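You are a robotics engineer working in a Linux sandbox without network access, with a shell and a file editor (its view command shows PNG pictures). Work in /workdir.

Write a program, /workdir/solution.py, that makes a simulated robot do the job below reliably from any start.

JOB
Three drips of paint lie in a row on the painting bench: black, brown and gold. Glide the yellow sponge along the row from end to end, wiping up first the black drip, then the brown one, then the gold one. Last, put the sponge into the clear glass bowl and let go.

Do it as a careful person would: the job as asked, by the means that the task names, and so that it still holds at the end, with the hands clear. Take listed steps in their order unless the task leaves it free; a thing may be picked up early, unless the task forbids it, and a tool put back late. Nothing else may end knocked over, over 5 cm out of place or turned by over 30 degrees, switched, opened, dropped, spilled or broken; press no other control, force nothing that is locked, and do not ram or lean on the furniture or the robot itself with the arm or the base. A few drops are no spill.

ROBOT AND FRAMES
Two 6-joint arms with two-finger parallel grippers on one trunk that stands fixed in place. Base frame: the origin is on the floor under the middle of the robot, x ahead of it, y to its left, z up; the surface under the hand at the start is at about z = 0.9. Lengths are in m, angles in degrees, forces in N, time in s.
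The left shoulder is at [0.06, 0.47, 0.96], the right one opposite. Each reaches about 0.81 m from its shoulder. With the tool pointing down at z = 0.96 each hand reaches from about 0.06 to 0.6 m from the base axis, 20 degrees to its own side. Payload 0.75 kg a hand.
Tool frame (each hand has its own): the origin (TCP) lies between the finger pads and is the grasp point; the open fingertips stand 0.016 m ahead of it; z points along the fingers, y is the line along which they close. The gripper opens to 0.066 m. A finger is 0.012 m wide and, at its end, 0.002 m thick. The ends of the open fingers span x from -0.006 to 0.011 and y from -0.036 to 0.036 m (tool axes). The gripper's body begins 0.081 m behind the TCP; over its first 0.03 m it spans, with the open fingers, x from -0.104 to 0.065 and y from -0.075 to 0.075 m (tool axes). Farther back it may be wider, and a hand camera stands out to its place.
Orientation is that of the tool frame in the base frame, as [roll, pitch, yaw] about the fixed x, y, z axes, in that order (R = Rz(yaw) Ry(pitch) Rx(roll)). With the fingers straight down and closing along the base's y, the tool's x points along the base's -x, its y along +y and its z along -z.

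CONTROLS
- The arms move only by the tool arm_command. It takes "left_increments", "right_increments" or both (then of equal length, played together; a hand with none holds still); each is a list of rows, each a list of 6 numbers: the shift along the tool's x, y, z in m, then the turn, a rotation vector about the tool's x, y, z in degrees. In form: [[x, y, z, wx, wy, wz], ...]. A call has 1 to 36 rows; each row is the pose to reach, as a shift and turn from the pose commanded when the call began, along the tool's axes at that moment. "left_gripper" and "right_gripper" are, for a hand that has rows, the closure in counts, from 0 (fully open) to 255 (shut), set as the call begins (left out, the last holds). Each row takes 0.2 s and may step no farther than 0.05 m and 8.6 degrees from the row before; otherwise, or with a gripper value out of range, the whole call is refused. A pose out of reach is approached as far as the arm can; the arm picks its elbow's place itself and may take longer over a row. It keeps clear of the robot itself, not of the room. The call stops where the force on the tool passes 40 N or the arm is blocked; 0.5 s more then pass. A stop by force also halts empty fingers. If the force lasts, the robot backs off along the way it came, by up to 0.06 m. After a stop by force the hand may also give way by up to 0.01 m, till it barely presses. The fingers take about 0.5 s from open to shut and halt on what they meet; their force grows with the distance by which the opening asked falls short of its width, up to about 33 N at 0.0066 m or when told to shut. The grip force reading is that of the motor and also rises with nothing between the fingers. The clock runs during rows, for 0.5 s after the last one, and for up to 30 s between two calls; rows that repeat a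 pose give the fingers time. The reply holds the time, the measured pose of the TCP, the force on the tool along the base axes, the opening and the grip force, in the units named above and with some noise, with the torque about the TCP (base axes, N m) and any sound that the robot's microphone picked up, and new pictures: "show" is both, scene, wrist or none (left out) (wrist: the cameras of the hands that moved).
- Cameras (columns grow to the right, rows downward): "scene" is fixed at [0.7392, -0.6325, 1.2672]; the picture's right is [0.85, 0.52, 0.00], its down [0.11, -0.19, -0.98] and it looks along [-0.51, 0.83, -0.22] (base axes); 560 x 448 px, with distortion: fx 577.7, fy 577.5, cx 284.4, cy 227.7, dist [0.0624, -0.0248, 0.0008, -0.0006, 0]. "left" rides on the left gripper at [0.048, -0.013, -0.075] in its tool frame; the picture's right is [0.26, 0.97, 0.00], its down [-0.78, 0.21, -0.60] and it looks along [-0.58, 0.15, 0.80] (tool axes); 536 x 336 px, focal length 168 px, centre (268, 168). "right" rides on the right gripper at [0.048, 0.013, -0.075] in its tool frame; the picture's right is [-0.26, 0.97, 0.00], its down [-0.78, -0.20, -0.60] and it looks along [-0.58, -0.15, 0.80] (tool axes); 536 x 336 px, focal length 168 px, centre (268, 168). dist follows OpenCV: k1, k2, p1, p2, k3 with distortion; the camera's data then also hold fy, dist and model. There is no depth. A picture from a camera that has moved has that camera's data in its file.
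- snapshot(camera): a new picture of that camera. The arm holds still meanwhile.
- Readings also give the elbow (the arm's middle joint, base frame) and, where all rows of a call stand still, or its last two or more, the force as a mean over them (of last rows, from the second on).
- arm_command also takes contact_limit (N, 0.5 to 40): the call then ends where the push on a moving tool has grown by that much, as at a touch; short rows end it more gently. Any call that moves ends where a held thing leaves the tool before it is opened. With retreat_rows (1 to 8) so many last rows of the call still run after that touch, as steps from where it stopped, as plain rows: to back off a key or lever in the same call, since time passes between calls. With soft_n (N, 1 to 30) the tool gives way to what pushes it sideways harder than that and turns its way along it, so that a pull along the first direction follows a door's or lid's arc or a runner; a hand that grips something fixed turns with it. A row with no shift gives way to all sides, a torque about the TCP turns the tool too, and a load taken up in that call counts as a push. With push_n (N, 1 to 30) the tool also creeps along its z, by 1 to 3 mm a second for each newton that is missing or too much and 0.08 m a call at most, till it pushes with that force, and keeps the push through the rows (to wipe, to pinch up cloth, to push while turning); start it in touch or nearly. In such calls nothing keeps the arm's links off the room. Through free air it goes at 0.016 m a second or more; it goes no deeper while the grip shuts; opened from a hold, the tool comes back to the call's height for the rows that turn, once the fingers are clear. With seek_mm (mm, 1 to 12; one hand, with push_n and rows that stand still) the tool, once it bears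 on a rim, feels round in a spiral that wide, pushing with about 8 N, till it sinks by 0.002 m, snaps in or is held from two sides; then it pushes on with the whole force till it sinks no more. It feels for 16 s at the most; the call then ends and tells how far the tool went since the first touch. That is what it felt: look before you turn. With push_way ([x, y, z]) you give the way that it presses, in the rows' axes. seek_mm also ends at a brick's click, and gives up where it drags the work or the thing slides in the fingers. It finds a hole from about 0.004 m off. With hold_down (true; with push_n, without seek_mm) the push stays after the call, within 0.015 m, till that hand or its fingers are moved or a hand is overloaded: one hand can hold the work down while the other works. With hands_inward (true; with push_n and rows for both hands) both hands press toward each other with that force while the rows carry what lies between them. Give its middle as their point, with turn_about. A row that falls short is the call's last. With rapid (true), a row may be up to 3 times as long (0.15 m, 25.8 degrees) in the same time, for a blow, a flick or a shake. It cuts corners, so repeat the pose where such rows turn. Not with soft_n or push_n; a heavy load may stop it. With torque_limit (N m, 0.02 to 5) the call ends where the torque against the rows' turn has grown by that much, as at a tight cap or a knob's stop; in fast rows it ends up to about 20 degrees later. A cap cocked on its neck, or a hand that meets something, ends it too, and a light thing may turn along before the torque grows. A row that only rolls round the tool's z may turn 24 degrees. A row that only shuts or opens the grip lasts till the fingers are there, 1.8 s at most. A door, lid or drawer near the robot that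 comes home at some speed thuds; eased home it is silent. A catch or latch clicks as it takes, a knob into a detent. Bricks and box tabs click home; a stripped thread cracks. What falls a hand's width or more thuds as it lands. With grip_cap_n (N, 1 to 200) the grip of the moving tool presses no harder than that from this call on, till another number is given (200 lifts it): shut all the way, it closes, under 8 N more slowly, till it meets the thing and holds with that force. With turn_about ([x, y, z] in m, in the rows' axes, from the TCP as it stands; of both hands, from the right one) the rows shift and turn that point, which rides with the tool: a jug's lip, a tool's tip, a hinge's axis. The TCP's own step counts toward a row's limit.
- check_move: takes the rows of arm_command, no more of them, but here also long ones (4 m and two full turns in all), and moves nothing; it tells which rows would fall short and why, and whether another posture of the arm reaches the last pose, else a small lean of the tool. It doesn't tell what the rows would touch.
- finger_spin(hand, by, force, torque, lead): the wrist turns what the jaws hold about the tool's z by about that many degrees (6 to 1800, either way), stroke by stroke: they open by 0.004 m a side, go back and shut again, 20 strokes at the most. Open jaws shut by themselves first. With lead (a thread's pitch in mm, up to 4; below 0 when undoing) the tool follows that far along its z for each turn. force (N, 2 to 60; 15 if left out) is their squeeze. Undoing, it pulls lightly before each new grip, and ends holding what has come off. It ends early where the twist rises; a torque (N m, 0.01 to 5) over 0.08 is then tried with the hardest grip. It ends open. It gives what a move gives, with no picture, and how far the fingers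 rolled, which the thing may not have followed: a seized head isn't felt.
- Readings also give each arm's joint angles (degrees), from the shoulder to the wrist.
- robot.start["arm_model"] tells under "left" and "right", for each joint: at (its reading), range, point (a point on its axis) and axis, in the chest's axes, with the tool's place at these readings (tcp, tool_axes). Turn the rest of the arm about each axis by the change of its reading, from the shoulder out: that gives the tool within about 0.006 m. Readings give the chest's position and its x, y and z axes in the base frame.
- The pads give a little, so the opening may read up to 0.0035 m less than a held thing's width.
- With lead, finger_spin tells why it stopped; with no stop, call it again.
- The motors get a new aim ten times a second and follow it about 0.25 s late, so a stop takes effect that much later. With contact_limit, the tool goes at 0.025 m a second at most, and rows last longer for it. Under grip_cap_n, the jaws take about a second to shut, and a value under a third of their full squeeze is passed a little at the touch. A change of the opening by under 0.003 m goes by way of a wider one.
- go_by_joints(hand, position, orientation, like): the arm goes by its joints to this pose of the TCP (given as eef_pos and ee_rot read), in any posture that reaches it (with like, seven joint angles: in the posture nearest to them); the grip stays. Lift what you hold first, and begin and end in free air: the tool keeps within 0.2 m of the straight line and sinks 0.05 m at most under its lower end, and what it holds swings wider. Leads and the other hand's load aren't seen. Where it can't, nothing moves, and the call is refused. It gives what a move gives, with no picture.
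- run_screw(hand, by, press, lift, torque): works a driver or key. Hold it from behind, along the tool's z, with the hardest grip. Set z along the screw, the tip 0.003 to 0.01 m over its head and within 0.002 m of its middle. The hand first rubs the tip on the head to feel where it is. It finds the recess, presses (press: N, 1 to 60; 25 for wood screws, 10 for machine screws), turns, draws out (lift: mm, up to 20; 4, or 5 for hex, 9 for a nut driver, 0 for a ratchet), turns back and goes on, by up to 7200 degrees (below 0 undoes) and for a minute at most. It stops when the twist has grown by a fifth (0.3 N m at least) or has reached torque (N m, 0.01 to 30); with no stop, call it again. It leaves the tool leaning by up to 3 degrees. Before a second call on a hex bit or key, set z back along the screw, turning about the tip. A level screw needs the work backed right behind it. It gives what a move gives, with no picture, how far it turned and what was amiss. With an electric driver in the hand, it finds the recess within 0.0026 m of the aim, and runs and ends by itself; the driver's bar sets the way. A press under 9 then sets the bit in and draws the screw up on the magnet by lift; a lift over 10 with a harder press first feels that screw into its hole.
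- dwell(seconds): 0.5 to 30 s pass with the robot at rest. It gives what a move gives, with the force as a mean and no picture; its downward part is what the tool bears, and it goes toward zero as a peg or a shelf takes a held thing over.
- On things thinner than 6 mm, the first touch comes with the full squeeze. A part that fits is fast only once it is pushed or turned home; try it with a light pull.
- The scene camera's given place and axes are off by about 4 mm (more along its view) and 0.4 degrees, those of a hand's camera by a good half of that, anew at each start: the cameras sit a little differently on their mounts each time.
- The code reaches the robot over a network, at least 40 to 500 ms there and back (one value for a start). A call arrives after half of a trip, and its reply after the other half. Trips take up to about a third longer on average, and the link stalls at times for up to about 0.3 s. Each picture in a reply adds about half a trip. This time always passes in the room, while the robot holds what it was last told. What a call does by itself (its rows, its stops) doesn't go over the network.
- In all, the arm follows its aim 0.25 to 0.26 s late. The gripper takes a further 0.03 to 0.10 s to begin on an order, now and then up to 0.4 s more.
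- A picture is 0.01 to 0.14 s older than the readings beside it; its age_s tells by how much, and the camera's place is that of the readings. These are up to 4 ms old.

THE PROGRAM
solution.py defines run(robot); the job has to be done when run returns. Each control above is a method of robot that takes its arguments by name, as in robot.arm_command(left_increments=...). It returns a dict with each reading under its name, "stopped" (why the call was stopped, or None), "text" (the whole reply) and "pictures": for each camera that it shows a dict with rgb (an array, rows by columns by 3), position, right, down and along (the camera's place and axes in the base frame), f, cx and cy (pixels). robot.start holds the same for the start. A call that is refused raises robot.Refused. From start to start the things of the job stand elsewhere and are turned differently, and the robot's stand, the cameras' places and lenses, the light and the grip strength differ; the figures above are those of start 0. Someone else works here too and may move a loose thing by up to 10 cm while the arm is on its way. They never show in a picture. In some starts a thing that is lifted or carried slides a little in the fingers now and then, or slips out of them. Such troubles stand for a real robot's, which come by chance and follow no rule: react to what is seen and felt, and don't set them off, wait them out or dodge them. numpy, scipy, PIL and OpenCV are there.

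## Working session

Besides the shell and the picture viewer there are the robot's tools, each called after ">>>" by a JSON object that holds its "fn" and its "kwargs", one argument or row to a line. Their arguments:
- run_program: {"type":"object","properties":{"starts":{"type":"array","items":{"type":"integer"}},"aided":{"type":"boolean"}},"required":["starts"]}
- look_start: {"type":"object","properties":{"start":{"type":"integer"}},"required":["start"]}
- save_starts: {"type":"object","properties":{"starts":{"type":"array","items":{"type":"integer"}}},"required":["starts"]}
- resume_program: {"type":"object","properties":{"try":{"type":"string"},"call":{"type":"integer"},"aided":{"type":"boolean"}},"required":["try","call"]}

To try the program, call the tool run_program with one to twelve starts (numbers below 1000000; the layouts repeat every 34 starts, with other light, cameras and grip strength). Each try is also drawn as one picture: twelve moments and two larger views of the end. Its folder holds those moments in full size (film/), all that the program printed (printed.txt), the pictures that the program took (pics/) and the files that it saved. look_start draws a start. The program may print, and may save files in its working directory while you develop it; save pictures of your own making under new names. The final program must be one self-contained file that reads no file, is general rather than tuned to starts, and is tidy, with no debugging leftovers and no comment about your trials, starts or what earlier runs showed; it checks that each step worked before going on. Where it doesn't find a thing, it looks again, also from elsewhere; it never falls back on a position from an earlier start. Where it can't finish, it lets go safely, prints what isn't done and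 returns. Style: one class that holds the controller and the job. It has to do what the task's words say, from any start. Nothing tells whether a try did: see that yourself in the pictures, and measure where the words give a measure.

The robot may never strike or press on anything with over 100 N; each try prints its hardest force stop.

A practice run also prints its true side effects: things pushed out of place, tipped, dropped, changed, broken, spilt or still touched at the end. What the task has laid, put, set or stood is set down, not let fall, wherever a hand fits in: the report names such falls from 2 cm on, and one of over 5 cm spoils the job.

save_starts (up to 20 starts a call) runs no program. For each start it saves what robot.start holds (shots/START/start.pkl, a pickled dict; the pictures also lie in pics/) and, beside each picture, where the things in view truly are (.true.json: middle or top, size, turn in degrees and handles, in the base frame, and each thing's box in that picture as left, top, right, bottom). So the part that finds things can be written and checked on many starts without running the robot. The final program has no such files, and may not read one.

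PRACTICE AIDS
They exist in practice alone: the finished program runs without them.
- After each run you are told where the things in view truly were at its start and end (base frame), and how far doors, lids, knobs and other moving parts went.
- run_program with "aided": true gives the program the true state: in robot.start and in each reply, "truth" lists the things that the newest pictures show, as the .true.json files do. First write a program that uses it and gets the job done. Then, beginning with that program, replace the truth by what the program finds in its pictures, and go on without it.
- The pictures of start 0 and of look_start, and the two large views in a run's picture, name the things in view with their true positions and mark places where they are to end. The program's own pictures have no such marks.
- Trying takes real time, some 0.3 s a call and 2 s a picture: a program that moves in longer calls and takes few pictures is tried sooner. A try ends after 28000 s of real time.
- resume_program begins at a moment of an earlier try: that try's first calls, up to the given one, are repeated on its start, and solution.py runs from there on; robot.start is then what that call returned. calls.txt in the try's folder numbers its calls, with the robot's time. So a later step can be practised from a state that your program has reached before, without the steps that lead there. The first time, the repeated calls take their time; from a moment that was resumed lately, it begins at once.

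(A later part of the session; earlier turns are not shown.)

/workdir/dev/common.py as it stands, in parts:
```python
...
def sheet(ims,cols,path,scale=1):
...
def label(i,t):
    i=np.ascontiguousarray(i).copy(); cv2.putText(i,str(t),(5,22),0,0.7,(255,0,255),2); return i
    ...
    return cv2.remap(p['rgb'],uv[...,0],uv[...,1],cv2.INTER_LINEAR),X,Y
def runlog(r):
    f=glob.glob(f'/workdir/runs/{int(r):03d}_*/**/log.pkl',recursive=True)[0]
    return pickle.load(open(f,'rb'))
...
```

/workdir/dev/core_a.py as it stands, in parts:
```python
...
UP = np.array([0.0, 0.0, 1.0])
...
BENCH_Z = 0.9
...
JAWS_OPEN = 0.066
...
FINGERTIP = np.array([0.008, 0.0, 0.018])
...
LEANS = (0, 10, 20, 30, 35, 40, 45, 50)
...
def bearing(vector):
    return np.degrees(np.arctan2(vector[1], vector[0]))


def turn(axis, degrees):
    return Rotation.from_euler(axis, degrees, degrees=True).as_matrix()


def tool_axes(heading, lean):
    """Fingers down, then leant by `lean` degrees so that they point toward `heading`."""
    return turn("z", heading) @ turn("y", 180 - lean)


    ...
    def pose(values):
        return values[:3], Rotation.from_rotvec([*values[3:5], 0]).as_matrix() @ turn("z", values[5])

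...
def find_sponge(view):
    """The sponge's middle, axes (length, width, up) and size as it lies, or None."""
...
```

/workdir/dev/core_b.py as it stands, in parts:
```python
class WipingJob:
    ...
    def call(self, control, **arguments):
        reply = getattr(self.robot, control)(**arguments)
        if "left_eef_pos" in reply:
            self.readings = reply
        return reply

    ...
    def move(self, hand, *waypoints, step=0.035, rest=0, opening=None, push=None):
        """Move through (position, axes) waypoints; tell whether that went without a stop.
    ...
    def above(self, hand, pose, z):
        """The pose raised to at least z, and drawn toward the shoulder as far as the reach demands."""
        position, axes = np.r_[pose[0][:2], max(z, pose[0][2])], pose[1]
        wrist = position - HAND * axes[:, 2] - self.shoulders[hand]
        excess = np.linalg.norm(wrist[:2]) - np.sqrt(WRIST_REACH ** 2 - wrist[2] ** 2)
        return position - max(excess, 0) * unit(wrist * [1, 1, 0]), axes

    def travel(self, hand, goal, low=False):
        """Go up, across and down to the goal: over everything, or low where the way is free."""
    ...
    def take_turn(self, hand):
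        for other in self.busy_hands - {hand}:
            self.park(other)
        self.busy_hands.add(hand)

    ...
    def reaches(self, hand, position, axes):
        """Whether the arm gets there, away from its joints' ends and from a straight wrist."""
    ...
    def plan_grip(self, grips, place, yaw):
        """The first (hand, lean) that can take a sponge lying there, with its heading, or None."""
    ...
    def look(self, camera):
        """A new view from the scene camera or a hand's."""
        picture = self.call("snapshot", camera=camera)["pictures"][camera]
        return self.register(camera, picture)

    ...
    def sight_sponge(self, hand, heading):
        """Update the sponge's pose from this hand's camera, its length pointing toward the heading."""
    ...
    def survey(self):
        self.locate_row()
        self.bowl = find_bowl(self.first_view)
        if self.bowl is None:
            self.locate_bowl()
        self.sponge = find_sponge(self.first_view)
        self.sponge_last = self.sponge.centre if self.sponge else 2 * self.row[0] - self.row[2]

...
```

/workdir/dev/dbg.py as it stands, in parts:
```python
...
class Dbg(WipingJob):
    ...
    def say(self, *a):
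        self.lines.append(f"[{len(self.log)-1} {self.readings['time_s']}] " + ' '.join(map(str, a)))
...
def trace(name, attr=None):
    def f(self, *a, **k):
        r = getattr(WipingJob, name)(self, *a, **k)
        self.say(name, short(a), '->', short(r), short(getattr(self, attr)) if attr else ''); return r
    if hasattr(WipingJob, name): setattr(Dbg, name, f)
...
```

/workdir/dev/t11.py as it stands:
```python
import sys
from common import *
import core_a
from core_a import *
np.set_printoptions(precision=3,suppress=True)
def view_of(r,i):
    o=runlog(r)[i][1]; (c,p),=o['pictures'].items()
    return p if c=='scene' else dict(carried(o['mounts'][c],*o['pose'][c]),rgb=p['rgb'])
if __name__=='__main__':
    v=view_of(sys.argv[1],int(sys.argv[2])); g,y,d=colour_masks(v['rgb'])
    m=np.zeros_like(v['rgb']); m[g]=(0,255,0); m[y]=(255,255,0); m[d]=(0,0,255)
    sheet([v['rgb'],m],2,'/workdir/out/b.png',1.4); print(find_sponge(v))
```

```bash
cd /workdir/dev; cat > tr <<'E'
#!/bin/bash
# tr RUN START FROM TO [nomoves]
f=$(printf "/workdir/runs/%03d_start%s/trace.txt" $1 $2)
awk -F'[][ ]' -v a=${3:-0} -v b=${4:-9999} '$2>=a && $2<=b' $f | { if [ -n "$5" ]; then grep -v '   \. ' | grep -v 'sight_sponge.*{' | grep -v watch_scene; else cat; fi; } | sed 's/, /,/g; s/  */ /g; s/\[ /[/g; s/centre=//; s/axes=//; s/error=//; s/sight_sponge ([^)]*) ->/SS/; s/^\[\([0-9]*\) [0-9.]*\]/\1/' | cut -c1-150
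E
chmod +x tr; ./tr 17 9 0 30; echo; ./tr 17 20 0 26; echo; ./tr 17 22 0 30
```

```text
0 locate_row () -> None [[0.453 0.038 0.9 ] [0.454 -0.054 0.9 ] [0.453 -0.145 0.9 ]]
0 survey () -> None [0.335 -0.288 0.979]
0 wiping_grips () -> ((right,40),(right,45),(right,50),(right,30)..) 
1 . l 3 [0.2829,0.4698,1.1394] [180.0,-0.5,179.9] F [10.1,0.9,8.0] 0.0659 0.1 [0.285,0.113,0.916]
1 TRUE BOWL [0.331,-0.284,0.94]
2 . r 13 [0.2667,0.0658,1.0133] [-179.8,40.3,-118.3] F [1.9,3.6,7.0] 0.0659 0.0 [0.285,0.113,0.916]
3 SS {[0.29 0.098 0.905] [2.8 3.3 57.3] 0.172} 
4 . r 2 [0.2888,0.0927,0.9739] [177.2,36.5,-124.3] F [-7.1,-20.5,-3.3] 0.0659 0.1 [0.285,0.113,0.916]
5 . r 1 [0.2915,0.0951,0.9692] [176.1,36.2,-125.5] F [-6.0,-15.8,-0.5] 0.0659 0.0 [0.285,0.113,0.916]
6 . r 1 [0.2924,0.0979,0.9696] [176.0,37.3,-125.2] F [1.1,4.8,6.5] 0.0659 0.1 [0.285,0.113,0.916]
7 SS {[0.291 0.1 0.909] [3.2 3.3 57.4] 0.176} 
8 . r 1 [0.2925,0.0967,0.9598] [176.4,36.9,-124.9] F [0.5,3.9,6.9] 0.0659 0.0 [0.285,0.113,0.916]
9 . r 1 [0.2919,0.0961,0.9544] [176.3,36.7,-124.9] F [1.8,5.3,7.4] 0.0659 0.1 [0.285,0.113,0.916]
10 SS {[0.293 0.1 0.909] [3.1 3. 57.3] 0.190} 
11 . r 1 [0.2927,0.0967,0.9471] [176.1,36.8,-125.4] F [1.3,5.1,6.6] 0.0659 0.1 [0.285,0.113,0.916]
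12 . r 1 [0.2922,0.0961,0.9436] [176.0,36.8,-125.4] F [1.3,5.1,6.6] 0.0659 0.0 [0.285,0.113,0.916]
13 . r 1 [0.2922,0.0969,0.9405] [175.9,36.9,-125.4] F [0.8,6.0,8.2] 0.0659 0.1 [0.285,0.113,0.916]
14 . r 1 [0.2931,0.0953,0.9333] [176.2,37.3,-125.0] F [2.2,4.6,6.6] 0.0659 0.0 [0.286,0.112,0.917]
15 . r 1 [0.2943,0.0951,0.9244] [176.5,37.5,-125.0] F [0.9,-1.2,7.3] 0.0659 0.1 [0.287,0.112,0.919]
16 SS None 
16 pick (right,40,61.530) -> False 
17 watch_scene () -> view [0.335 -0.288 0.979]
17 locate_sponge () -> None {[0.29 0.109 0.916] [0. -0. 169.8] 0.604}
18 . r 21 [0.2789,-0.4675,1.1297] [180.0,-2.0,179.9] F [-2.9,1.8,-11.2] 0.0659 0.0 [0.279,0.107,0.916]
19 . l 13 [0.2969,0.1076,1.0078] [179.4,0.8,170.0] F [1.4,-1.7,5.9] 0.0659 0.1 [0.279,0.107,0.916]
20 SS {[0.277 0.104 0.918] [-0.3 -0.2 56.6] 0.194} 
20 pick (left,0,349.810) -> False 
21 . l 14 [0.2832,0.4724,1.1322] [-179.6,-1.2,179.9] F [7.5,-1.1,4.1] 0.0659 0.1 [0.279,0.107,0.916]
22 . r 17 [0.252,0.0637,1.0112] [-178.9,40.0,-122.7] F [0.8,3.0,7.2] 0.0659 0.1 [0.279,0.107,0.916]
23 SS {[0.284 0.09 0.904] [2.7 3.4 53.4] 0.190} 
24 . r 2 [0.2848,0.0846,0.9724] [176.9,36.1,-128.5] F [-8.2,-20.5,-4.5] 0.0659 0.0 [0.279,0.107,0.916]
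25 . r 1 [0.286,0.0887,0.9726] [176.5,36.9,-128.6] F [-0.7,-0.8,4.7] 0.0659 0.1 [0.279,0.107,0.916]
26 . r 1 [0.2862,0.0874,0.9615] [176.4,36.7,-129.1] F [-3.5,-10.3,-0.2] 0.0659 0.1 [0.279,0.107,0.916]
27 SS {[0.287 0.094 0.91 ] [2.9 2.8 53.4] 0.179} 
28 . r 1 [0.2877,0.0869,0.9565] [177.2,36.3,-128.8] F [-5.4,-18.1,-0.1] 0.0659 0.0 [0.279,0.107,0.916]
29 . r 1 [0.2866,0.0908,0.9575] [176.0,37.1,-129.3] F [-5.5,-15.4,-0.4] 0.0659 0.0 [0.279,0.107,0.916]
30 SS {[0.286 0.093 0.908] [2.6 3.2 53.3] 0.176} 

0 locate_row () -> None [[0.447 0.068 0.9 ] [0.447 -0.028 0.9 ] [0.447 -0.122 0.9 ]]
2 . l 3 [0.2828,0.4705,1.1395] [-179.9,-0.6,180.0] F [9.7,0.6,9.5] 0.0661 0.0 [0.328,0.255,0.916]
2 TRUE BOWL [0.361,-0.345,0.94]
3 . r 7 [0.2992,-0.3326,1.1731] [-180.0,19.4,-165.2] F [7.3,7.7,9.7] 0.0661 0.0 [0.328,0.255,0.916]
4 look_at (right,[0.377 -0.313 0.94 ],0.250) -> view 
4 locate_bowl () -> None [0.359 -0.35 0.979]
4 survey () -> None [0.359 -0.35 0.979]
4 wiping_grips () -> ((left,50),(right,45),(right,50),(left,45)..) 
5 . r 6 [0.2771,-0.4727,1.1455] [179.0,1.7,-179.9] F [0.4,1.2,4.4] 0.0661 0.1 [0.328,0.255,0.916]
6 . l 11 [0.2607,0.2276,1.0134] [179.9,50.6,-162.6] F [-0.9,-1.9,5.7] 0.0661 0.1 [0.328,0.255,0.916]
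7 SS {[0.334 0.258 0.92 ] [1.5 -1.8 16.8] 0.212} 
8 . l 3 [0.3229,0.2522,0.9944] [178.1,52.0,-164.6] F [-0.3,-2.4,5.9] 0.0661 0.1 [0.328,0.255,0.916]
9 . l 1 [0.3252,0.254,0.9825] [177.7,52.0,-165.1] F [-1.0,-2.5,6.3] 0.0661 0.1 [0.328,0.255,0.916]
10 . l 1 [0.3251,0.2542,0.9762] [177.3,51.7,-165.3] F [0.6,-2.0,5.1] 0.0661 0.0 [0.328,0.255,0.916]
11 SS {[0.332 0.258 0.918] [2. -1.4 16.6] 0.172} 
12 . l 1 [0.3246,0.2532,0.9676] [177.0,51.6,-165.4] F [0.2,-1.7,4.9] 0.0661 0.0 [0.328,0.255,0.916]
13 . l 1 [0.323,0.2533,0.9625] [176.8,51.2,-165.8] F [1.3,-1.7,6.1] 0.0661 0.1 [0.328,0.255,0.916]
14 SS {[0.332 0.257 0.918] [1.7 -1.5 16.4] 0.277} 
15 . l 1 [0.3231,0.2538,0.9553] [177.1,51.4,-165.9] F [0.5,-2.3,5.8] 0.0661 0.0 [0.328,0.255,0.916]
16 . l 1 [0.3239,0.2527,0.9516] [177.1,51.4,-166.0] F [-0.1,-2.5,5.2] 0.0661 0.1 [0.328,0.255,0.916]
17 . l 1 [0.3236,0.2533,0.9462] [177.4,51.6,-165.5] F [1.1,-1.2,5.4] 0.0661 0.1 [0.328,0.255,0.916]
18 . l 1 [0.3239,0.2529,0.9383] [177.3,51.6,-165.6] F [0.6,-2.4,5.2] 0.0661 0.0 [0.328,0.255,0.916]
19 . l 1 [0.3235,0.2541,0.9304] [177.4,51.7,-165.5] F [0.4,-1.4,5.1] 0.0661 0.1 [0.328,0.255,0.916]
20 SS None 
20 pick (left,50,17.323) -> False 
21 watch_scene () -> view [0.359 -0.35 0.979]
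21 locate_sponge () -> None {[0.325 0.239 0.918] [1.4 -0.5 -162.3] 0.599}
22 . l 10 [0.2597,0.2196,1.0072] [-179.9,49.7,-162.5] F [-0.5,-2.3,5.6] 0.0661 0.1 [0.327,0.257,0.916]
23 SS {[0.333 0.26 0.92 ] [1.7 -1.8 15.4] 0.238} 
24 . l 3 [0.324,0.2521,0.988] [176.3,51.3,-167.2] F [1.9,-7.7,1.6] 0.0661 0.1 [0.327,0.257,0.916]
25 . l 1 [0.3245,0.2573,0.981] [176.0,51.8,-167.8] F [4.7,-12.3,-0.6] 0.0661 0.0 [0.327,0.257,0.916]
26 . l 1 [0.3238,0.2567,0.979] [178.4,52.0,-165.8] F [2.8,-6.5,3.3] 0.0661 0.0 [0.327,0.257,0.916]

0 locate_row () -> None [[0.452 0.185 0.9 ] [0.451 0.093 0.9 ] [0.45 0.004 0.9 ]]
0 survey () -> None [0.352 -0.127 0.979]
0 wiping_grips () -> ((left,50),(left,20),(left,30),(left,35)..) 
1 . r 3 [0.2829,-0.4707,1.1388] [179.9,-0.7,-179.9] F [11.4,1.0,11.7] 0.066 0.0 [0.329,0.201,0.916]
1 TRUE BOWL [0.353,-0.124,0.94]
2 . l 11 [0.2663,0.1667,1.0114] [-178.8,49.8,-156.7] F [0.3,-2.0,6.5] 0.0658 0.0 [0.329,0.201,0.916]
3 SS {[0.319 0.201 0.91 ] [1.2 2.6 21.4] 0.230} 
4 . l 2 [0.3137,0.195,0.9779] [177.2,47.5,-160.6] F [2.5,-10.1,1.7] 0.0658 0.0 [0.329,0.201,0.916]
5 . l 1 [0.3146,0.1982,0.9702] [177.2,47.4,-161.1] F [2.9,-11.4,0.4] 0.0658 0.0 [0.329,0.201,0.916]
6 . l 1 [0.3147,0.1985,0.9677] [178.9,47.4,-159.2] F [1.8,-8.4,1.7] 0.0658 0.0 [0.329,0.201,0.916]
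7 SS {[0.321 0.201 0.912] [0.8 2.5 21.6] 0.191} 
8 . l 1 [0.3149,0.1989,0.9646] [179.6,47.4,-158.8] F [1.0,-6.1,5.0] 0.0658 0.1 [0.329,0.201,0.916]
9 . l 1 [0.3149,0.1991,0.9596] [-180.0,47.4,-158.4] F [-0.8,-2.6,6.2] 0.0658 0.1 [0.329,0.201,0.916]
10 SS {[0.321 0.201 0.912] [0.6 2.4 21.6] 0.263} 
11 . l 1 [0.3151,0.1988,0.9495] [179.3,47.5,-158.9] F [-0.8,-3.5,5.9] 0.0658 0.1 [0.329,0.201,0.916]
12 . l 1 [0.3155,0.1986,0.9458] [178.9,47.6,-159.4] F [0.1,-2.7,6.7] 0.0658 0.1 [0.329,0.201,0.916]
13 . l 1 [0.3149,0.199,0.941] [179.0,47.6,-159.0] F [1.1,-1.5,6.1] 0.0658 0.1 [0.329,0.201,0.916]
14 . l 1 [0.3137,0.1984,0.9327] [179.1,47.6,-158.8] F [0.7,-2.9,6.0] 0.0658 0.1 [0.329,0.201,0.916]
15 . l 1 [0.3142,0.1974,0.9249] [179.1,47.6,-159.0] F [0.1,-3.5,6.3] 0.0658 0.1 [0.329,0.201,0.916]
16 SS None 
16 pick (left,50,22.080) -> False 
17 watch_scene () -> view [0.353 -0.127 0.979]
17 locate_sponge () -> None {[0.331 0.192 0.916] [-0.2 0. -158.1] 0.423}
18 . l 9 [0.2647,0.168,1.0054] [-179.8,49.8,-158.2] F [-0.5,-1.6,5.0] 0.0658 0.2 [0.28,0.161,0.967]
19 SS None 
19 pick (left,50,21.852) -> False 
20 watch_scene () -> view [0.352 -0.127 0.979]
21 . l 11 [0.2429,0.2193,1.1347] [178.0,19.1,164.0] F [-0.5,-1.3,-9.4] 0.0658 0.1 [0.248,0.197,0.141]
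21 !! ['heard: thud'] None
22 look_at (left,[0.321 0.201 0.912],0.250) -> view 
23 . l 4 [0.2375,0.1564,1.1734] [-178.8,20.8,165.2] F [-3.2,13.2,-12.6] 0.0658 0.1 [0.294,0.487,0.016]
24 look_at (left,[0.32 0.13 0.93],0.250) -> view 
25 . l 7 [0.3701,0.2798,1.163] [-180.0,19.1,165.4] F [-1.0,-0.9,-1.4] 0.0658 0.0 [0.294,0.487,0.016]
26 look_at (left,[0.45 0.26 0.93],0.250) -> view 
27 . l 7 [0.2432,0.4141,1.1679] [-179.5,20.9,164.8] F [6.3,-5.9,10.9] 0.0658 0.0 [0.294,0.487,0.016]
28 look_at (left,[0.32 0.39 0.93],0.250) -> view 
29 . l 12 [0.3297,0.0324,1.143] [179.7,29.5,165.1] F [-8.6,22.0,-14.9] 0.0658 0.2 [0.294,0.487,0.016]
30 look_at (left,[0.45 0. 0.93],0.250) -> view 
```

```bash
cd /workdir/dev; python3 - <<'E'
s=open('common.py').read()
s=s.replace("""    f=glob.glob(f'/workdir/runs/{int(r):03d}_*/**/log.pkl',recursive=True)[0]""","""    n,_,st=str(r).partition('/')
    f=glob.glob(f'/workdir/runs/{int(n):03d}_start{st or "*"}/log.pkl')[0]""").replace("def runlog","import functools\n@functools.cache\ndef runlog")
open('common.py','w').write(s)
E
cat > sh.py <<'E'
# sh.py cols scale 17/9:16,17 17/20:20
import sys
from common import *
ims=[]
for a in sys.argv[3:]:
    r,ids=a.split(':')
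    for i in ids.split(','):
        for c,p in runlog(r)[int(i)][1]['pictures'].items(): ims.append(label(p['rgb'][-336:],f'{r}:{i}{c[0]}'))
sheet(ims,int(sys.argv[1]),'/workdir/out/a.png',float(sys.argv[2]))
E
python3 sh.py 3 0.85 17/9:10,16,17 17/20:14,20,21 17/22:10,16,19; ./tr 17 1 0 999 q; echo; ./tr 17 6 0 110 q;
```

```text
1 TRUE BOWL [0.433,-0.32,0.94]
3 look_at (left,[0.454 0.051 0.9 ],0.250) -> view 
4 locate_row () -> None [[0.449 0.096 0.9 ] [0.459 0.005 0.9 ] [0.468 -0.084 0.9 ]]
4 survey () -> None [0.435 -0.311 0.979]
4 wiping_grips () -> ((left,45),(left,50),(right,50),(left,40)..) 
19 SS None 
19 pick (left,45,40.598) -> False 
22 look_at (left,[0.343 0.251 0.917],0.250) -> view 
22 locate_sponge () -> None {[0.33 0.245 0.909] [1.7 3.3 47.2] 0.159}
38 !! ['stopped in row 2 (left hand): the held thing left the tool; the commanded pose is now the measured one'] stopped in row 2 (left hand): the hel
38 pick (left,45,47.152) -> True 
40 !! ['stopped in row 4 (left hand): the held thing left the tool; the commanded pose is now the measured one'] stopped in row 4 (left hand): the hel
41 !! ['stopped in row 2 (left hand): the held thing left the tool; the commanded pose is now the measured one'] stopped in row 2 (left hand): the hel
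42 !! ['stopped in row 3 (left hand): the held thing left the tool; the commanded pose is now the measured one'] stopped in row 3 (left hand): the hel
43 !! ['stopped in row 2 (left hand): the held thing left the tool; the commanded pose is now the measured one'] stopped in row 2 (left hand): the hel
43 press (5) -> True 
46 glide () -> True 
46 plan_handover (((right,0),(right,10),(right,20))) -> ([0.4 -0.175 0.9 ],-67.349) 
51 press (3) -> True 
53 release () -> None 
57 look_at (left,[0.468 -0.084 0.9 ],0.220) -> view 
57 row_is_clean () -> True 
74 !! ['stopped in row 2 (right hand): the held thing left the tool; the commanded pose is now the measured one'] stopped in row 2 (right hand): the h
74 pick (right,0,112.852) -> True 
77 sight_rim (right) -> (view,[0.437 -0.328 0.983]) 
79 sight_rim (right) -> (view,[0.436 -0.329 0.982]) 
81 sight_rim (right) -> (view,None) 
81 lower_into_bowl () -> False 
81 plan_handover (((right,0),(right,10),(right,20))) -> ([0.475 -0.2 0.9 ],72.523) 
87 press (3) -> True 
89 release () -> None 
91 locate_bowl () -> None [0.435 -0.312 0.979]
94 look_at (right,[0.475 -0.2 0.916],0.250) -> view 
94 locate_sponge () -> None {[0.496 -0.215 0.92 ] [-7.4 1.7 71.3] 0.476}

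0 locate_row () -> None [[0.45 0.043 0.9 ] [0.45 -0.05 0.9 ] [0.448 -0.141 0.9 ]]
0 survey () -> None [0.399 -0.383 0.979]
0 wiping_grips () -> ((right,40),(right,45),(right,50),(left,50)..) 
1 TRUE BOWL [0.402,-0.381,0.94]
18 !! ['stopped in row 2 (left hand): the held thing left the tool; the commanded pose is now the measured one'] stopped in row 2 (left hand): the hel
18 pick (left,0,308.018) -> True 
18 plan_handover (((right,40),(right,45),(right,50),(left,50)..)) -> ([0.325 0.05 0.9 ],-77.714) 
23 press (3) -> True 
25 release () -> None 
42 !! ['stopped in row 2 (right hand): the held thing left the tool; the commanded pose is now the measured one'] stopped in row 2 (right hand): the h
42 pick (right,40,102.127) -> True 
47 press (5) -> True 
50 glide () -> True 
50 plan_handover (((right,0),(right,10),(right,20))) -> ([0.375 -0.225 0.9 ],12.208) 
55 press (3) -> True 
57 release () -> None 
59 row_is_clean () -> True 
74 SS None 
74 pick (right,0,12.332) -> False 
77 look_at (right,[0.378 -0.223 0.917],0.250) -> view 
77 locate_sponge () -> None {[0.37 -0.213 0.916] [-0.2 -1. -164.2] 0.164}
93 !! ['stopped in row 2 (right hand): the held thing left the tool; the commanded pose is now the measured one'] stopped in row 2 (right hand): the h
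93 pick (right,0,15.752) -> True 
96 sight_rim (right) -> (view,None) 
96 lower_into_bowl () -> False 
96 plan_handover (((right,0),(right,10),(right,20))) -> ([0.4 -0.25 0.9 ],89.369) 
101 press (3) -> True 
103 release () -> None 
105 locate_bowl () -> None [0.4 -0.383 0.979]
106 locate_sponge () -> None {[0.398 -0.249 0.916] [0. 0. 87.4] 0.626}
```

View /workdir/out/a.png

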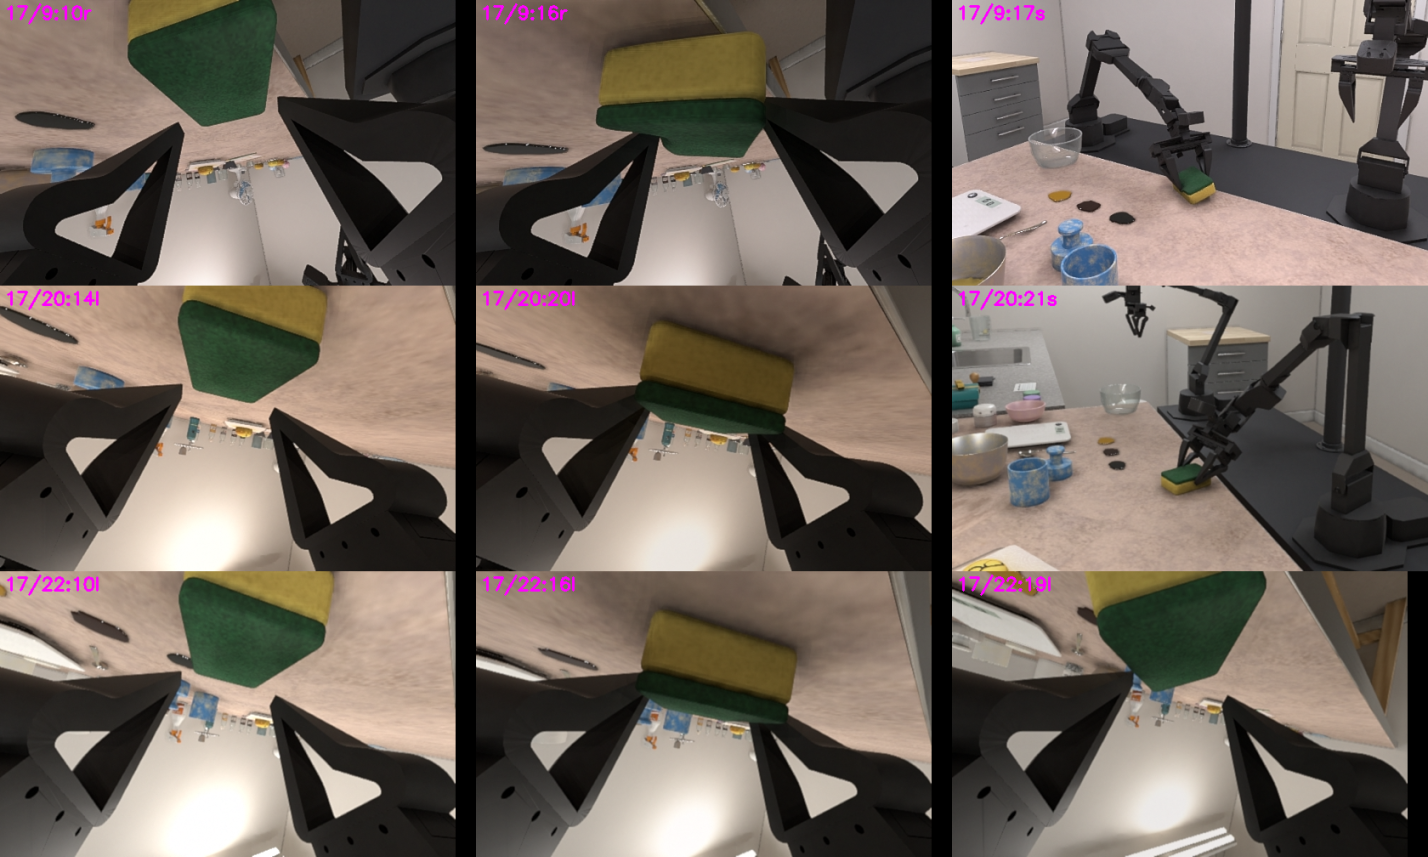

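```bash
cd /workdir/dev; ./tr 17 1 36 53 | cut -c1-120; ./tr 17 1 74 81| cut -c1-120; echo; ./tr 17 29 0 999 q | cut -c1-120 | head -32; echo; ./tr 17 26 0 999 q| cut -c1-120; python3 sh.py 3 0.85 17/1:19,79,81 17/6:74,96 17/1:3
```

```text
36 . l 1 [0.3385,0.2387,0.9308] [-177.0,45.3,-130.2] F [-2.2,1.2,6.3] 0.066 0.1 [0.341,0.232,0.916]
37 SS {[0.344 0.245 0.918] [-2.4 -1.2 48.3] 0.364} 
38 . l 3 [0.3399,0.2389,0.931] [-176.7,45.7,-130.0] F [1.2,-3.9,0.0] 0.0402 6.8 [0.342,0.232,0.917]
38 !! ['stopped in row 2 (left hand): the held thing left the tool; the commanded pose is now the measured one'] stopped
38 pick (left,45,47.152) -> True 
39 watch_scene () -> view [0.435 -0.311 0.979]
40 . l 22 [0.34,0.2377,0.9807] [-178.1,45.7,-131.4] F [-1.1,-2.1,4.8] 0.0399 6.5 [0.343,0.231,0.964]
40 !! ['stopped in row 4 (left hand): the held thing left the tool; the commanded pose is now the measured one'] stopped
41 . l 16 [0.3406,0.2389,0.9753] [-178.6,46.2,-133.0] F [-3.8,7.1,-4.0] 0.0399 6.3 [0.344,0.232,0.958]
41 !! ['stopped in row 2 (left hand): the held thing left the tool; the commanded pose is now the measured one'] stopped
42 . l 16 [0.3436,0.2373,0.9755] [-178.5,46.1,-135.7] F [-5.9,11.3,-1.0] 0.04 6.6 [0.347,0.23,0.959]
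42 !! ['stopped in row 3 (left hand): the held thing left the tool; the commanded pose is now the measured one'] stopped
43 . l 6 P [0.3431,0.2373,0.9752] [-178.7,46.1,-135.2] F [-1.9,6.3,-2.7] 0.04 6.1 [0.347,0.23,0.959]
43 !! ['stopped in row 2 (left hand): the held thing left the tool; the commanded pose is now the measured one'] stopped
43 press (5) -> True 
44 . l 15 P [0.4392,0.1375,0.9346] [-177.7,45.6,113.9] F [-12.0,5.7,3.1] 0.0362 8.0 [0.44,0.131,0.917]
45 . l 21 P [0.4786,-0.1117,0.9208] [-177.1,46.6,114.6] F [-14.9,22.5,6.0] 0.0368 9.2 [0.477,-0.125,0.915]
46 . l 1 P [0.476,-0.1129,0.9198] [-177.7,45.8,114.3] F [-1.1,9.3,7.5] 0.0368 8.8 [0.475,-0.127,0.915]
46 glide () -> True 
46 plan_handover (((right,0),(right,10),(right,20))) -> ([0.4 -0.175 0.9 ],-67.349) 
47 . l 11 [0.3817,-0.1695,0.9465] [-175.9,42.6,114.2] F [-14.6,26.1,-2.5] 0.0362 7.4 [0.379,-0.187,0.934]
48 . l 1 [0.3943,-0.1708,0.9514] [-176.9,45.3,113.6] F [1.3,-2.4,3.4] 0.0362 7.2 [0.392,-0.188,0.94]
49 . l 1 [0.3956,-0.1681,0.9265] [-177.0,44.9,113.9] F [16.9,-29.7,3.1] 0.0365 8.1 [0.392,-0.186,0.917]
50 . l 6 P [0.3967,-0.1687,0.9218] [-176.8,45.9,114.5] F [15.0,-25.7,7.9] 0.0368 8.9 [0.393,-0.186,0.916]
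51 . l 6 P [0.3969,-0.1691,0.9215] [-176.8,46.2,114.5] F [12.1,-22.1,6.8] 0.0368 9.4 [0.393,-0.186,0.916]
51 press (3) -> True 
52 . l 3 [0.3963,-0.1665,0.9188] [-176.8,45.1,114.4] F [-10.5,15.7,-2.3] 0.0657 0.0 [0.394,-0.187,0.916]
53 . l 6 [0.3926,-0.1586,0.9691] [-176.5,43.9,114.6] F [1.7,-1.4,-8.1] 0.0657 0.1 [0.394,-0.186,0.916]
53 release () -> None 
74 . r 3 [0.397,-0.1791,0.928] [-178.4,-4.8,-66.9] F [1.7,1.2,1.1] 0.0396 6.1 [0.395,-0.186,0.916]
74 !! ['stopped in row 2 (right hand): the held thing left the tool; the commanded pose is now the measured one'] stoppe
74 pick (right,0,112.852) -> True 
75 watch_scene () -> view [0.436 -0.312 0.979]
76 . r 19 [0.4445,-0.3091,1.0466] [-178.8,-5.9,-156.7] F [20.1,9.0,7.5] 0.0361 7.3 [0.436,-0.309,1.032]
77 sight_rim (right) -> (view,[0.437 -0.328 0.983]) 
78 . r 1 [0.4444,-0.3245,1.05] [-178.5,-4.7,-157.4] F [20.2,9.1,7.3] 0.0361 7.0 [0.436,-0.324,1.036]
79 sight_rim (right) -> (view,[0.436 -0.329 0.982]) 
80 . r 1 [0.4428,-0.3284,1.0509] [-178.5,-4.7,-157.6] F [20.0,8.4,7.3] 0.0361 6.6 [0.435,-0.328,1.036]
81 sight_rim (right) -> (view,None) 
81 lower_into_bowl () -> False 
81 plan_handover (((right,0),(right,10),(right,20))) -> ([0.475 -0.2 0.9 ],72.523) 

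1 TRUE BOWL [0.304,-0.222,0.94]
3 look_at (right,[0.45 0. 0.9 ],0.250) -> view 
7 look_at (left,[0.451 -0.008 0.9 ],0.200) -> view 
10 look_at (right,[0.451 -0.008 0.9 ],0.200) -> view 
10 locate_row () -> None [[0.452 0.087 0.9 ] [0.454 -0.005 0.9 ] [0.455 -0.095 0.9 ]]
10 survey () -> None [0.304 -0.22 0.979]
10 wiping_grips () -> ((left,45),(left,50),(right,50),(left,40)..) 
27 !! ['stopped in row 3 (left hand): the held thing left the tool; the commanded pose is now the measured one'] stopped
27 pick (left,45,349.532) -> True 
33 press (5) -> True 
36 glide () -> True 
36 plan_handover (((right,0),(right,10),(right,20))) -> ([0.35 -0.075 0.9 ],-81.976) 
41 press (3) -> True 
43 release () -> None 
44 !! ['heard: thud'] None
47 look_at (left,[0.454 -0.004 0.9 ],0.220) -> view 
47 row_is_clean () -> True 
50 SS None 
50 pick (right,0,97.975) -> False 
53 look_at (right,[0.351 -0.076 0.916],0.250) -> view 
55 look_at (right,[0.32 -0.13 0.93],0.250) -> view 
57 look_at (right,[0.45 0. 0.93],0.250) -> view 
60 look_at (left,[0.32 0.13 0.93],0.250) -> view 
63 look_at (right,[0.45 -0.26 0.93],0.250) -> view 
65 look_at (right,[0.58 -0.13 0.93],0.250) -> view 
68 look_at (left,[0.58 0.13 0.93],0.250) -> view 
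71 look_at (right,[0.32 -0.39 0.93],0.250) -> view 
74 look_at (left,[0.45 0.26 0.93],0.250) -> view 
77 look_at (right,[0.58 -0.39 0.93],0.250) -> view 
80 look_at (left,[0.32 0.39 0.93],0.250) -> view 
82 look_at (left,[0.58 0.39 0.93],0.250) -> view 

0 locate_row () -> None [[0.503 0.05 0.9 ] [0.502 -0.044 0.9 ] [0.499 -0.136 0.9 ]]
0 survey () -> None [0.443 -0.392 0.979]
0 wiping_grips () -> ((right,50),(right,40),(right,45)) 
1 TRUE BOWL [0.449,-0.395,0.94]
17 pick (left,0,334.754) -> True 
17 plan_handover (((right,50),(right,40),(right,45))) -> ([0.425 0.125 0.9 ],48.423) 
23 press (3) -> True 
25 release () -> None 
41 pick (right,50,48.512) -> False 
44 pick (left,10,-35.632) -> False 
60 SS None 
60 pick (right,50,53.748) -> False 
```

View /workdir/out/a.png

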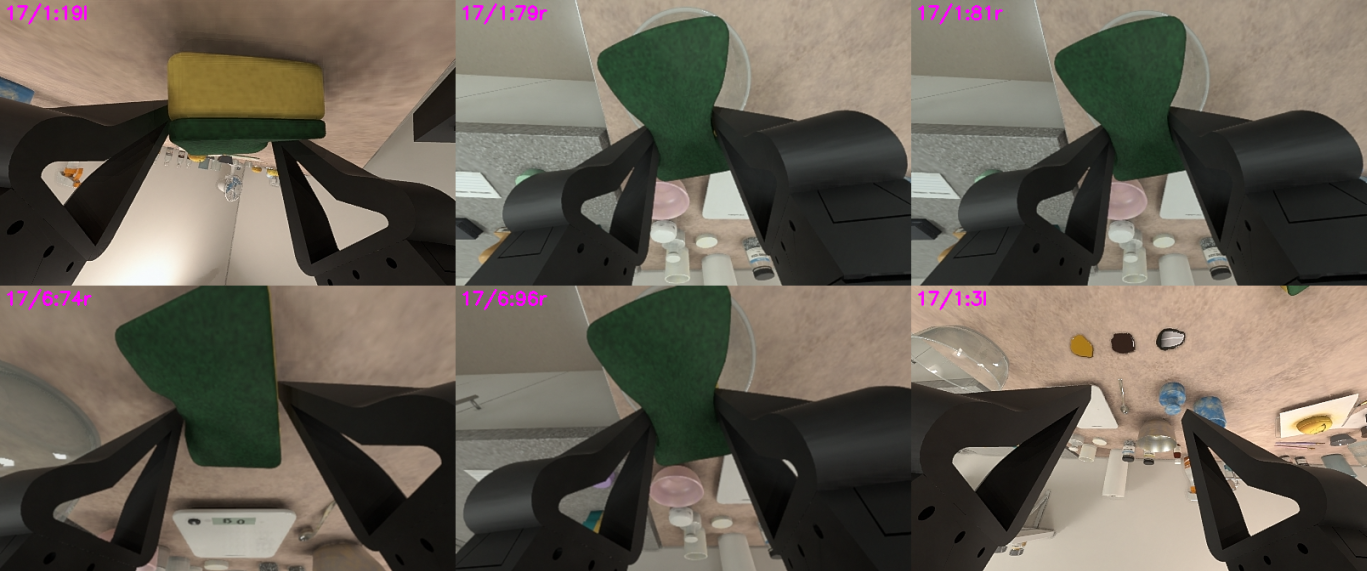

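```bash
cd /workdir/dev; ./tr 17 29 38 45 | cut -c1-120; cat > t16.py <<'E'
from t11 import *
np.set_printoptions(precision=1,suppress=True,linewidth=200)
ims=[]
for r in ['15/0']+['17/%d'%s for s in (1,4,6,9,20,22,26,29)]:
    L=runlog(r)
    for i in range(1,len(L)-6):
        if L[i][0]=='snapshot' and all(L[i+k][0]=='arm_command' for k in range(1,6)) and L[i+6][0]=='snapshot':
            h=list(L[i][1]['pictures'])[0]
            if h=='scene' or h not in L[i+6][1]['pictures'] or L[i+5][1][h+'_width']<0.06 or L[i+5][1][h+'_eef_pos'][2]>0.95: continue
            s=find_sponge(view_of(r,i))
            R0=turn('xyz',L[i+1][1][h+'_ee_rot']); A=s.axes if s.axes[:,1]@R0[:,1]>0 else s.axes@turn('z',180)
            T=np.array([(np.array(L[k][1][h+'_eef_pos'])+turn('xyz',L[k][1][h+'_ee_rot'])@FINGERTIP-s.centre)@A for k in [i-1]+list(range(i+1,i+6))])*1000
            z=T[:,2]-16; f=find_sponge(view_of(r,i+6))
            print(r,i,h[0],round(L[i+1][1][h+'_ee_rot'][1]),'y at top %.1f'%np.interp(0,z[::-1],T[::-1,1]),T[:,1],'OK %.2f'%f.error if f else 'nofit', L[i][1]['mounts'][h]['position']*1000)
            ims.append(label(view_of(r,i+6)['rgb'][:240,120:420],f'{r}:{i}'))
sheet(ims,7,'/workdir/out/a.png',0.7)
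E
python3 t16.py
```

```text
38 . l 1 [0.347,-0.0672,0.9458] [179.7,45.5,97.6] F [4.6,-7.4,2.9] 0.0358 7.2 [0.351,-0.071,0.931]
39 . l 1 [0.35,-0.0687,0.9454] [178.6,46.8,97.2] F [2.9,-4.3,5.5] 0.0358 7.7 [0.355,-0.073,0.931]
40 . l 6 P [0.3494,-0.0697,0.9347] [178.8,47.0,97.0] F [2.0,-3.3,6.5] 0.0362 7.0 [0.354,-0.074,0.92]
41 . l 6 P [0.3499,-0.0697,0.9319] [178.7,47.3,97.0] F [1.5,-3.3,7.0] 0.0364 7.9 [0.354,-0.074,0.918]
41 press (3) -> True 
42 . l 3 [0.3495,-0.0681,0.9283] [179.2,46.4,97.5] F [-3.0,4.9,2.5] 0.0658 0.1 [0.354,-0.075,0.916]
43 . l 6 [0.3487,-0.0682,0.9793] [-179.5,45.1,98.3] F [0.3,-1.1,-8.4] 0.0658 0.1 [0.36,-0.08,0.941]
43 release () -> None 
44 . l 18 [0.2715,0.4737,1.1441] [-177.0,1.0,-179.9] F [-5.2,-2.8,-10.0] 0.0658 0.1 [0.211,0.49,0.868]
44 !! ['heard: thud'] None
45 watch_scene () -> view [0.304 -0.22 0.979]
15/0 10 l 45 y at top 0.3 [ 0.1  0.3  0.4 -0.5  1.1 -0.2] OK 0.45 [ 47.7 -11.7 -74.4]
15/0 43 r 2 y at top -0.5 [-0.5 -0.2  0.2 -0.8  0.3  0. ] OK 0.11 [ 48.2  12.2 -76.9]
17/1 13 l 45 y at top -0.3 [-0.5 -2.9 -0.1 -0.4 -0.5  1.7] nofit [ 47.4 -12.6 -74.1]
17/1 31 l 45 y at top -0.6 [ 0.1 -3.9 -0.4  0.4  0.9  0.2] OK 0.36 [ 47.4 -12.6 -74.1]
17/1 67 r -4 y at top 0.3 [-0.7 -0.3  0.   0.4  0.6 -0.3] OK 0.14 [ 48.7  12.  -76.3]
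17/4 10 l -1 y at top 0.7 [-0.1  0.7  0.8  0.5 -1.4 -1.3] OK 0.11 [ 45.2 -11.6 -75.4]
17/4 34 l 50 y at top -0.1 [ 0.1  0.4 -0.1 -0.3  0.2  1.7] OK 0.45 [ 45.2 -11.6 -75.4]
17/4 68 r 0 y at top -0.8 [-0.1 -0.5 -1.1 -0.3  0.3  0.1] OK 0.11 [ 49.1  12.4 -77.1]
17/6 11 l 1 y at top 1.4 [0.6 1.1 1.4 0.2 0.2 0.3] OK 0.13 [ 47.5 -14.9 -71.8]
17/6 35 r 40 y at top -0.8 [ 0.9 -0.5 -0.8  0.1 -0.7  0.1] OK 0.43 [ 44.5  11.8 -71.4]
17/6 68 r 0 y at top -1.0 [ 0.8 -1.  -1.   0.5  0.7 -1.5] nofit [ 44.5  11.8 -71.4]
17/6 86 r 0 y at top -0.2 [ 0.9 -0.6 -0.  -0.   0.1 -0.1] OK 0.10 [ 44.5  11.8 -71.4]
17/6 115 r 0 y at top 0.0 [ 0.6 -0.   0.  -0.4 -0.6 -0.2] OK 0.09 [ 44.5  11.8 -71.4]
17/6 144 r 0 y at top 0.3 [ 0.9  0.6  0.3 -0.8  0.3 -0.3] OK 0.09 [ 44.5  11.8 -71.4]
17/6 173 r 0 y at top 0.4 [ 0.3 -1.   0.5  0.4  0.9  0.3] OK 0.10 [ 44.5  11.8 -71.4]
17/6 202 r 0 y at top 0.0 [-0.5  0.3  0.  -0.2  0.5 -0.4] OK 0.09 [ 44.5  11.8 -71.4]
17/9 10 r 37 y at top 0.3 [ 1.   0.3  0.3  0.6 -1.5 -3.2] nofit [ 45.   11.5 -71.1]
17/9 30 r 38 y at top 0.4 [ 0.9  0.9  0.4 -0.  -0.8 -1.3] OK 0.89 [ 45.   11.5 -71.1]
17/9 45 r 37 y at top 0.8 [ 0.7  1.1  0.8 -0.4 -1.5 -1.5] nofit [ 45.   11.5 -71.1]
17/20 14 l 51 y at top -0.6 [ 0.7  0.8 -0.6 -0.1 -0.8  0.2] nofit [ 48.3 -13.  -77.9]
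17/20 30 l 51 y at top 0.7 [ 1.2 -2.4  0.7  0.1 -1.5  0.2] nofit [ 48.3 -13.  -77.9]
17/20 46 l 51 y at top -0.2 [ 0.4 -0.7 -0.2  0.7 -0.5  0. ] nofit [ 48.3 -13.  -77.9]
17/20 62 l 51 y at top -0.6 [ 0.  -0.3 -0.7  0.4 -0.2 -0.4] nofit [ 48.3 -13.  -77.9]
17/22 10 l 48 y at top -0.2 [ 0.4  0.1 -0.3  0.3  0.1 -1.1] nofit [ 48.3 -13.  -75. ]
17/26 10 l -2 y at top 0.1 [-0.2  0.8 -0.1 -0.2 -1.  -0. ] OK 0.15 [ 48.  -11.8 -74. ]
17/26 35 r 50 y at top -1.1 [ 1.5  0.7 -1.1 -1.4 -0.   0.1] OK 0.93 [ 47.2  11.9 -75.7]
17/26 54 r 50 y at top 1.2 [ 2.   3.1 -0.2 -0.2 -3.  -1.8] nofit [ 47.2  11.9 -75.7]
17/29 20 l 46 y at top 0.5 [-0.5  1.4  0.6 -0.6 -0.8 -0.5] OK 0.53 [ 45.6 -11.9 -76.4]
```

View /workdir/out/a.png

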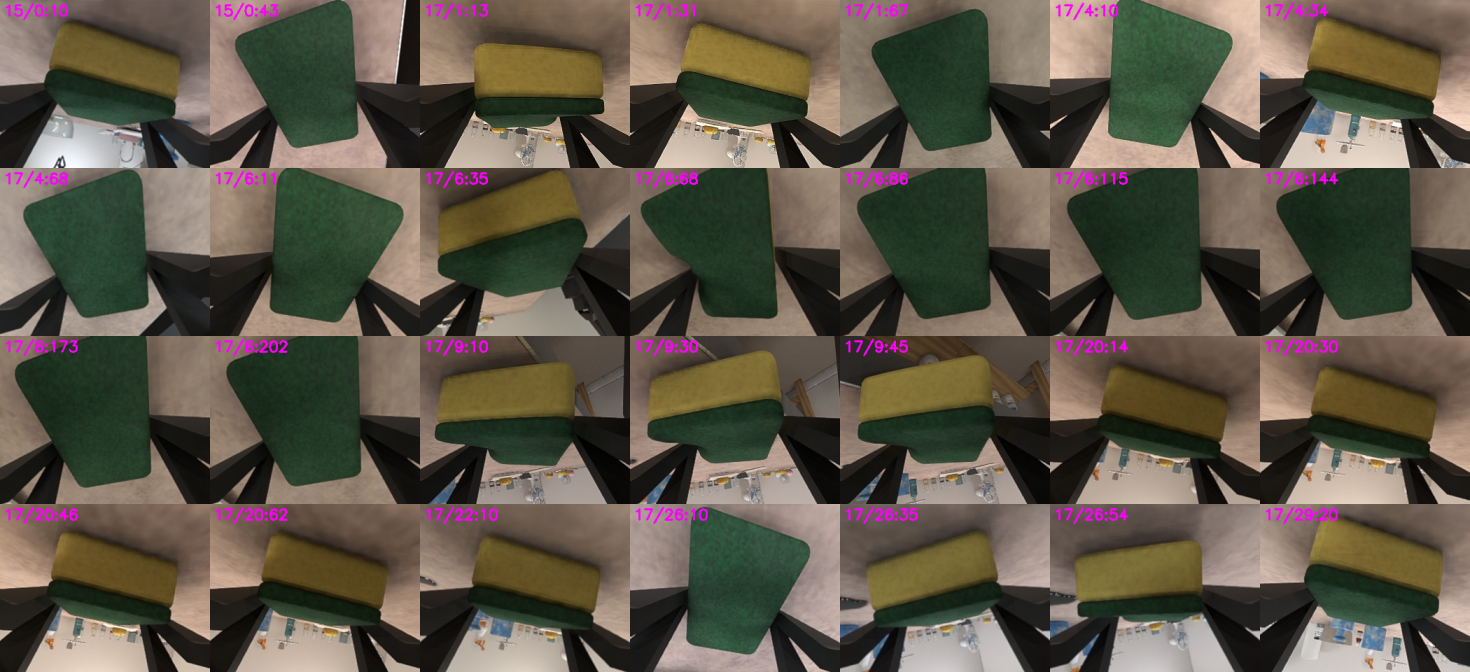

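```bash
cd /workdir/dev; cat > e8.py <<'E'
def EXP(j):
    j.survey(); h='left'; j.take_turn(h)
    rng=np.random.default_rng(int(abs(j.sponge.centre[0])*1e6))
    def aim(lean,depth,roll=0,out=0,s=1):
        sp=j.sponge; tool=turn('x',-s*roll)@tool_axes(0,lean)
        tip=np.array([0,s*(0.034+out),sp.size[2]/2-depth])
        return sp.centre+sp.axes@(tip-tool@(FINGERTIP+[0,s*0.034,0])),sp.axes@tool
    def tips():
        p,R=j.pose(h); sp=j.sponge
        return (np.array([(p+R@(FINGERTIP+[0,k*0.034,0])-sp.centre)@sp.axes-[0,k*0.0325,0.016] for k in (s,-s)])[:,1:]*[s,1]*1000).round(1).ravel()
    for cyc in range(4):
        want=(0,40,45,30)[cyc]; D=rng.choice([0.012,0.015]); cap=rng.choice([0,8,12])
        _,lean,hd=j.plan_grip([(h,l) for l in sorted(LEANS,key=lambda l:abs(l-want))],j.sponge.centre,bearing(j.sponge.axes[:,0]))
        j.sponge.axes=turn('z',hd)
        ok=[s for s in (1,-1) if j.reaches(h,*aim(lean,0.01,20,0.006,s))] or [1]; s=rng.choice(ok)
        j.say('CYCLE',lean,hd,'D',D,'cap',cap,'s',s,ok)
        p,R=aim(lean,-0.055,20,0.006,s); j.travel(h,j.above(h,(p-0.05*np.tan(np.radians(lean))*j.sponge.axes[:,0],R),BENCH_Z),low=True)
        assert j.sight_sponge(h,hd)
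        for d in (-0.035,-0.02): j.move(h,aim(lean,d,20,0.006,s))
        assert j.sight_sponge(h,hd)
        for d,r,o in ((-0.008,20,0.006),(0.002,20,0.005),(0.009,20,0.002),(0.009,18,-0.003),(0.009,14,-0.005),(0.009,10,-0.007),(0.009,5,-0.009),(0.011,0,-0.011),(D,0,-0.011)):
            j.move(h,aim(lean,d,r,o,s)); j.say('TIP',r,tips())
        j.look(h); j.say('PIC in')
        if cap: j.call('arm_command',left_increments=[[0]*6]*4,left_gripper=255,grip_cap_n=int(cap))
        else: j.call('arm_command',left_increments=[[0]*6]*4,left_gripper=125,grip_cap_n=200)
        j.say('CLOSED')
        p,R=j.pose(h); j.move(h,(p+0.06*UP,R)); j.look(h); j.say('PIC held')
        for z in (0.025,0.014,0.008,0.004): j.move(h,(p+z*UP,R))
        j.move(h,j.pose(h),rest=2,opening=JAWS_OPEN); j.say('OPENED')
        j.move(h,(p+0.055*UP,R),step=0.015); j.say('LIFTED')
        assert j.sight_sponge(h,hd)
E
cat core_a.py core_b.py dbg.py e8.py > ../solution.py
```

```text
(no output)
```

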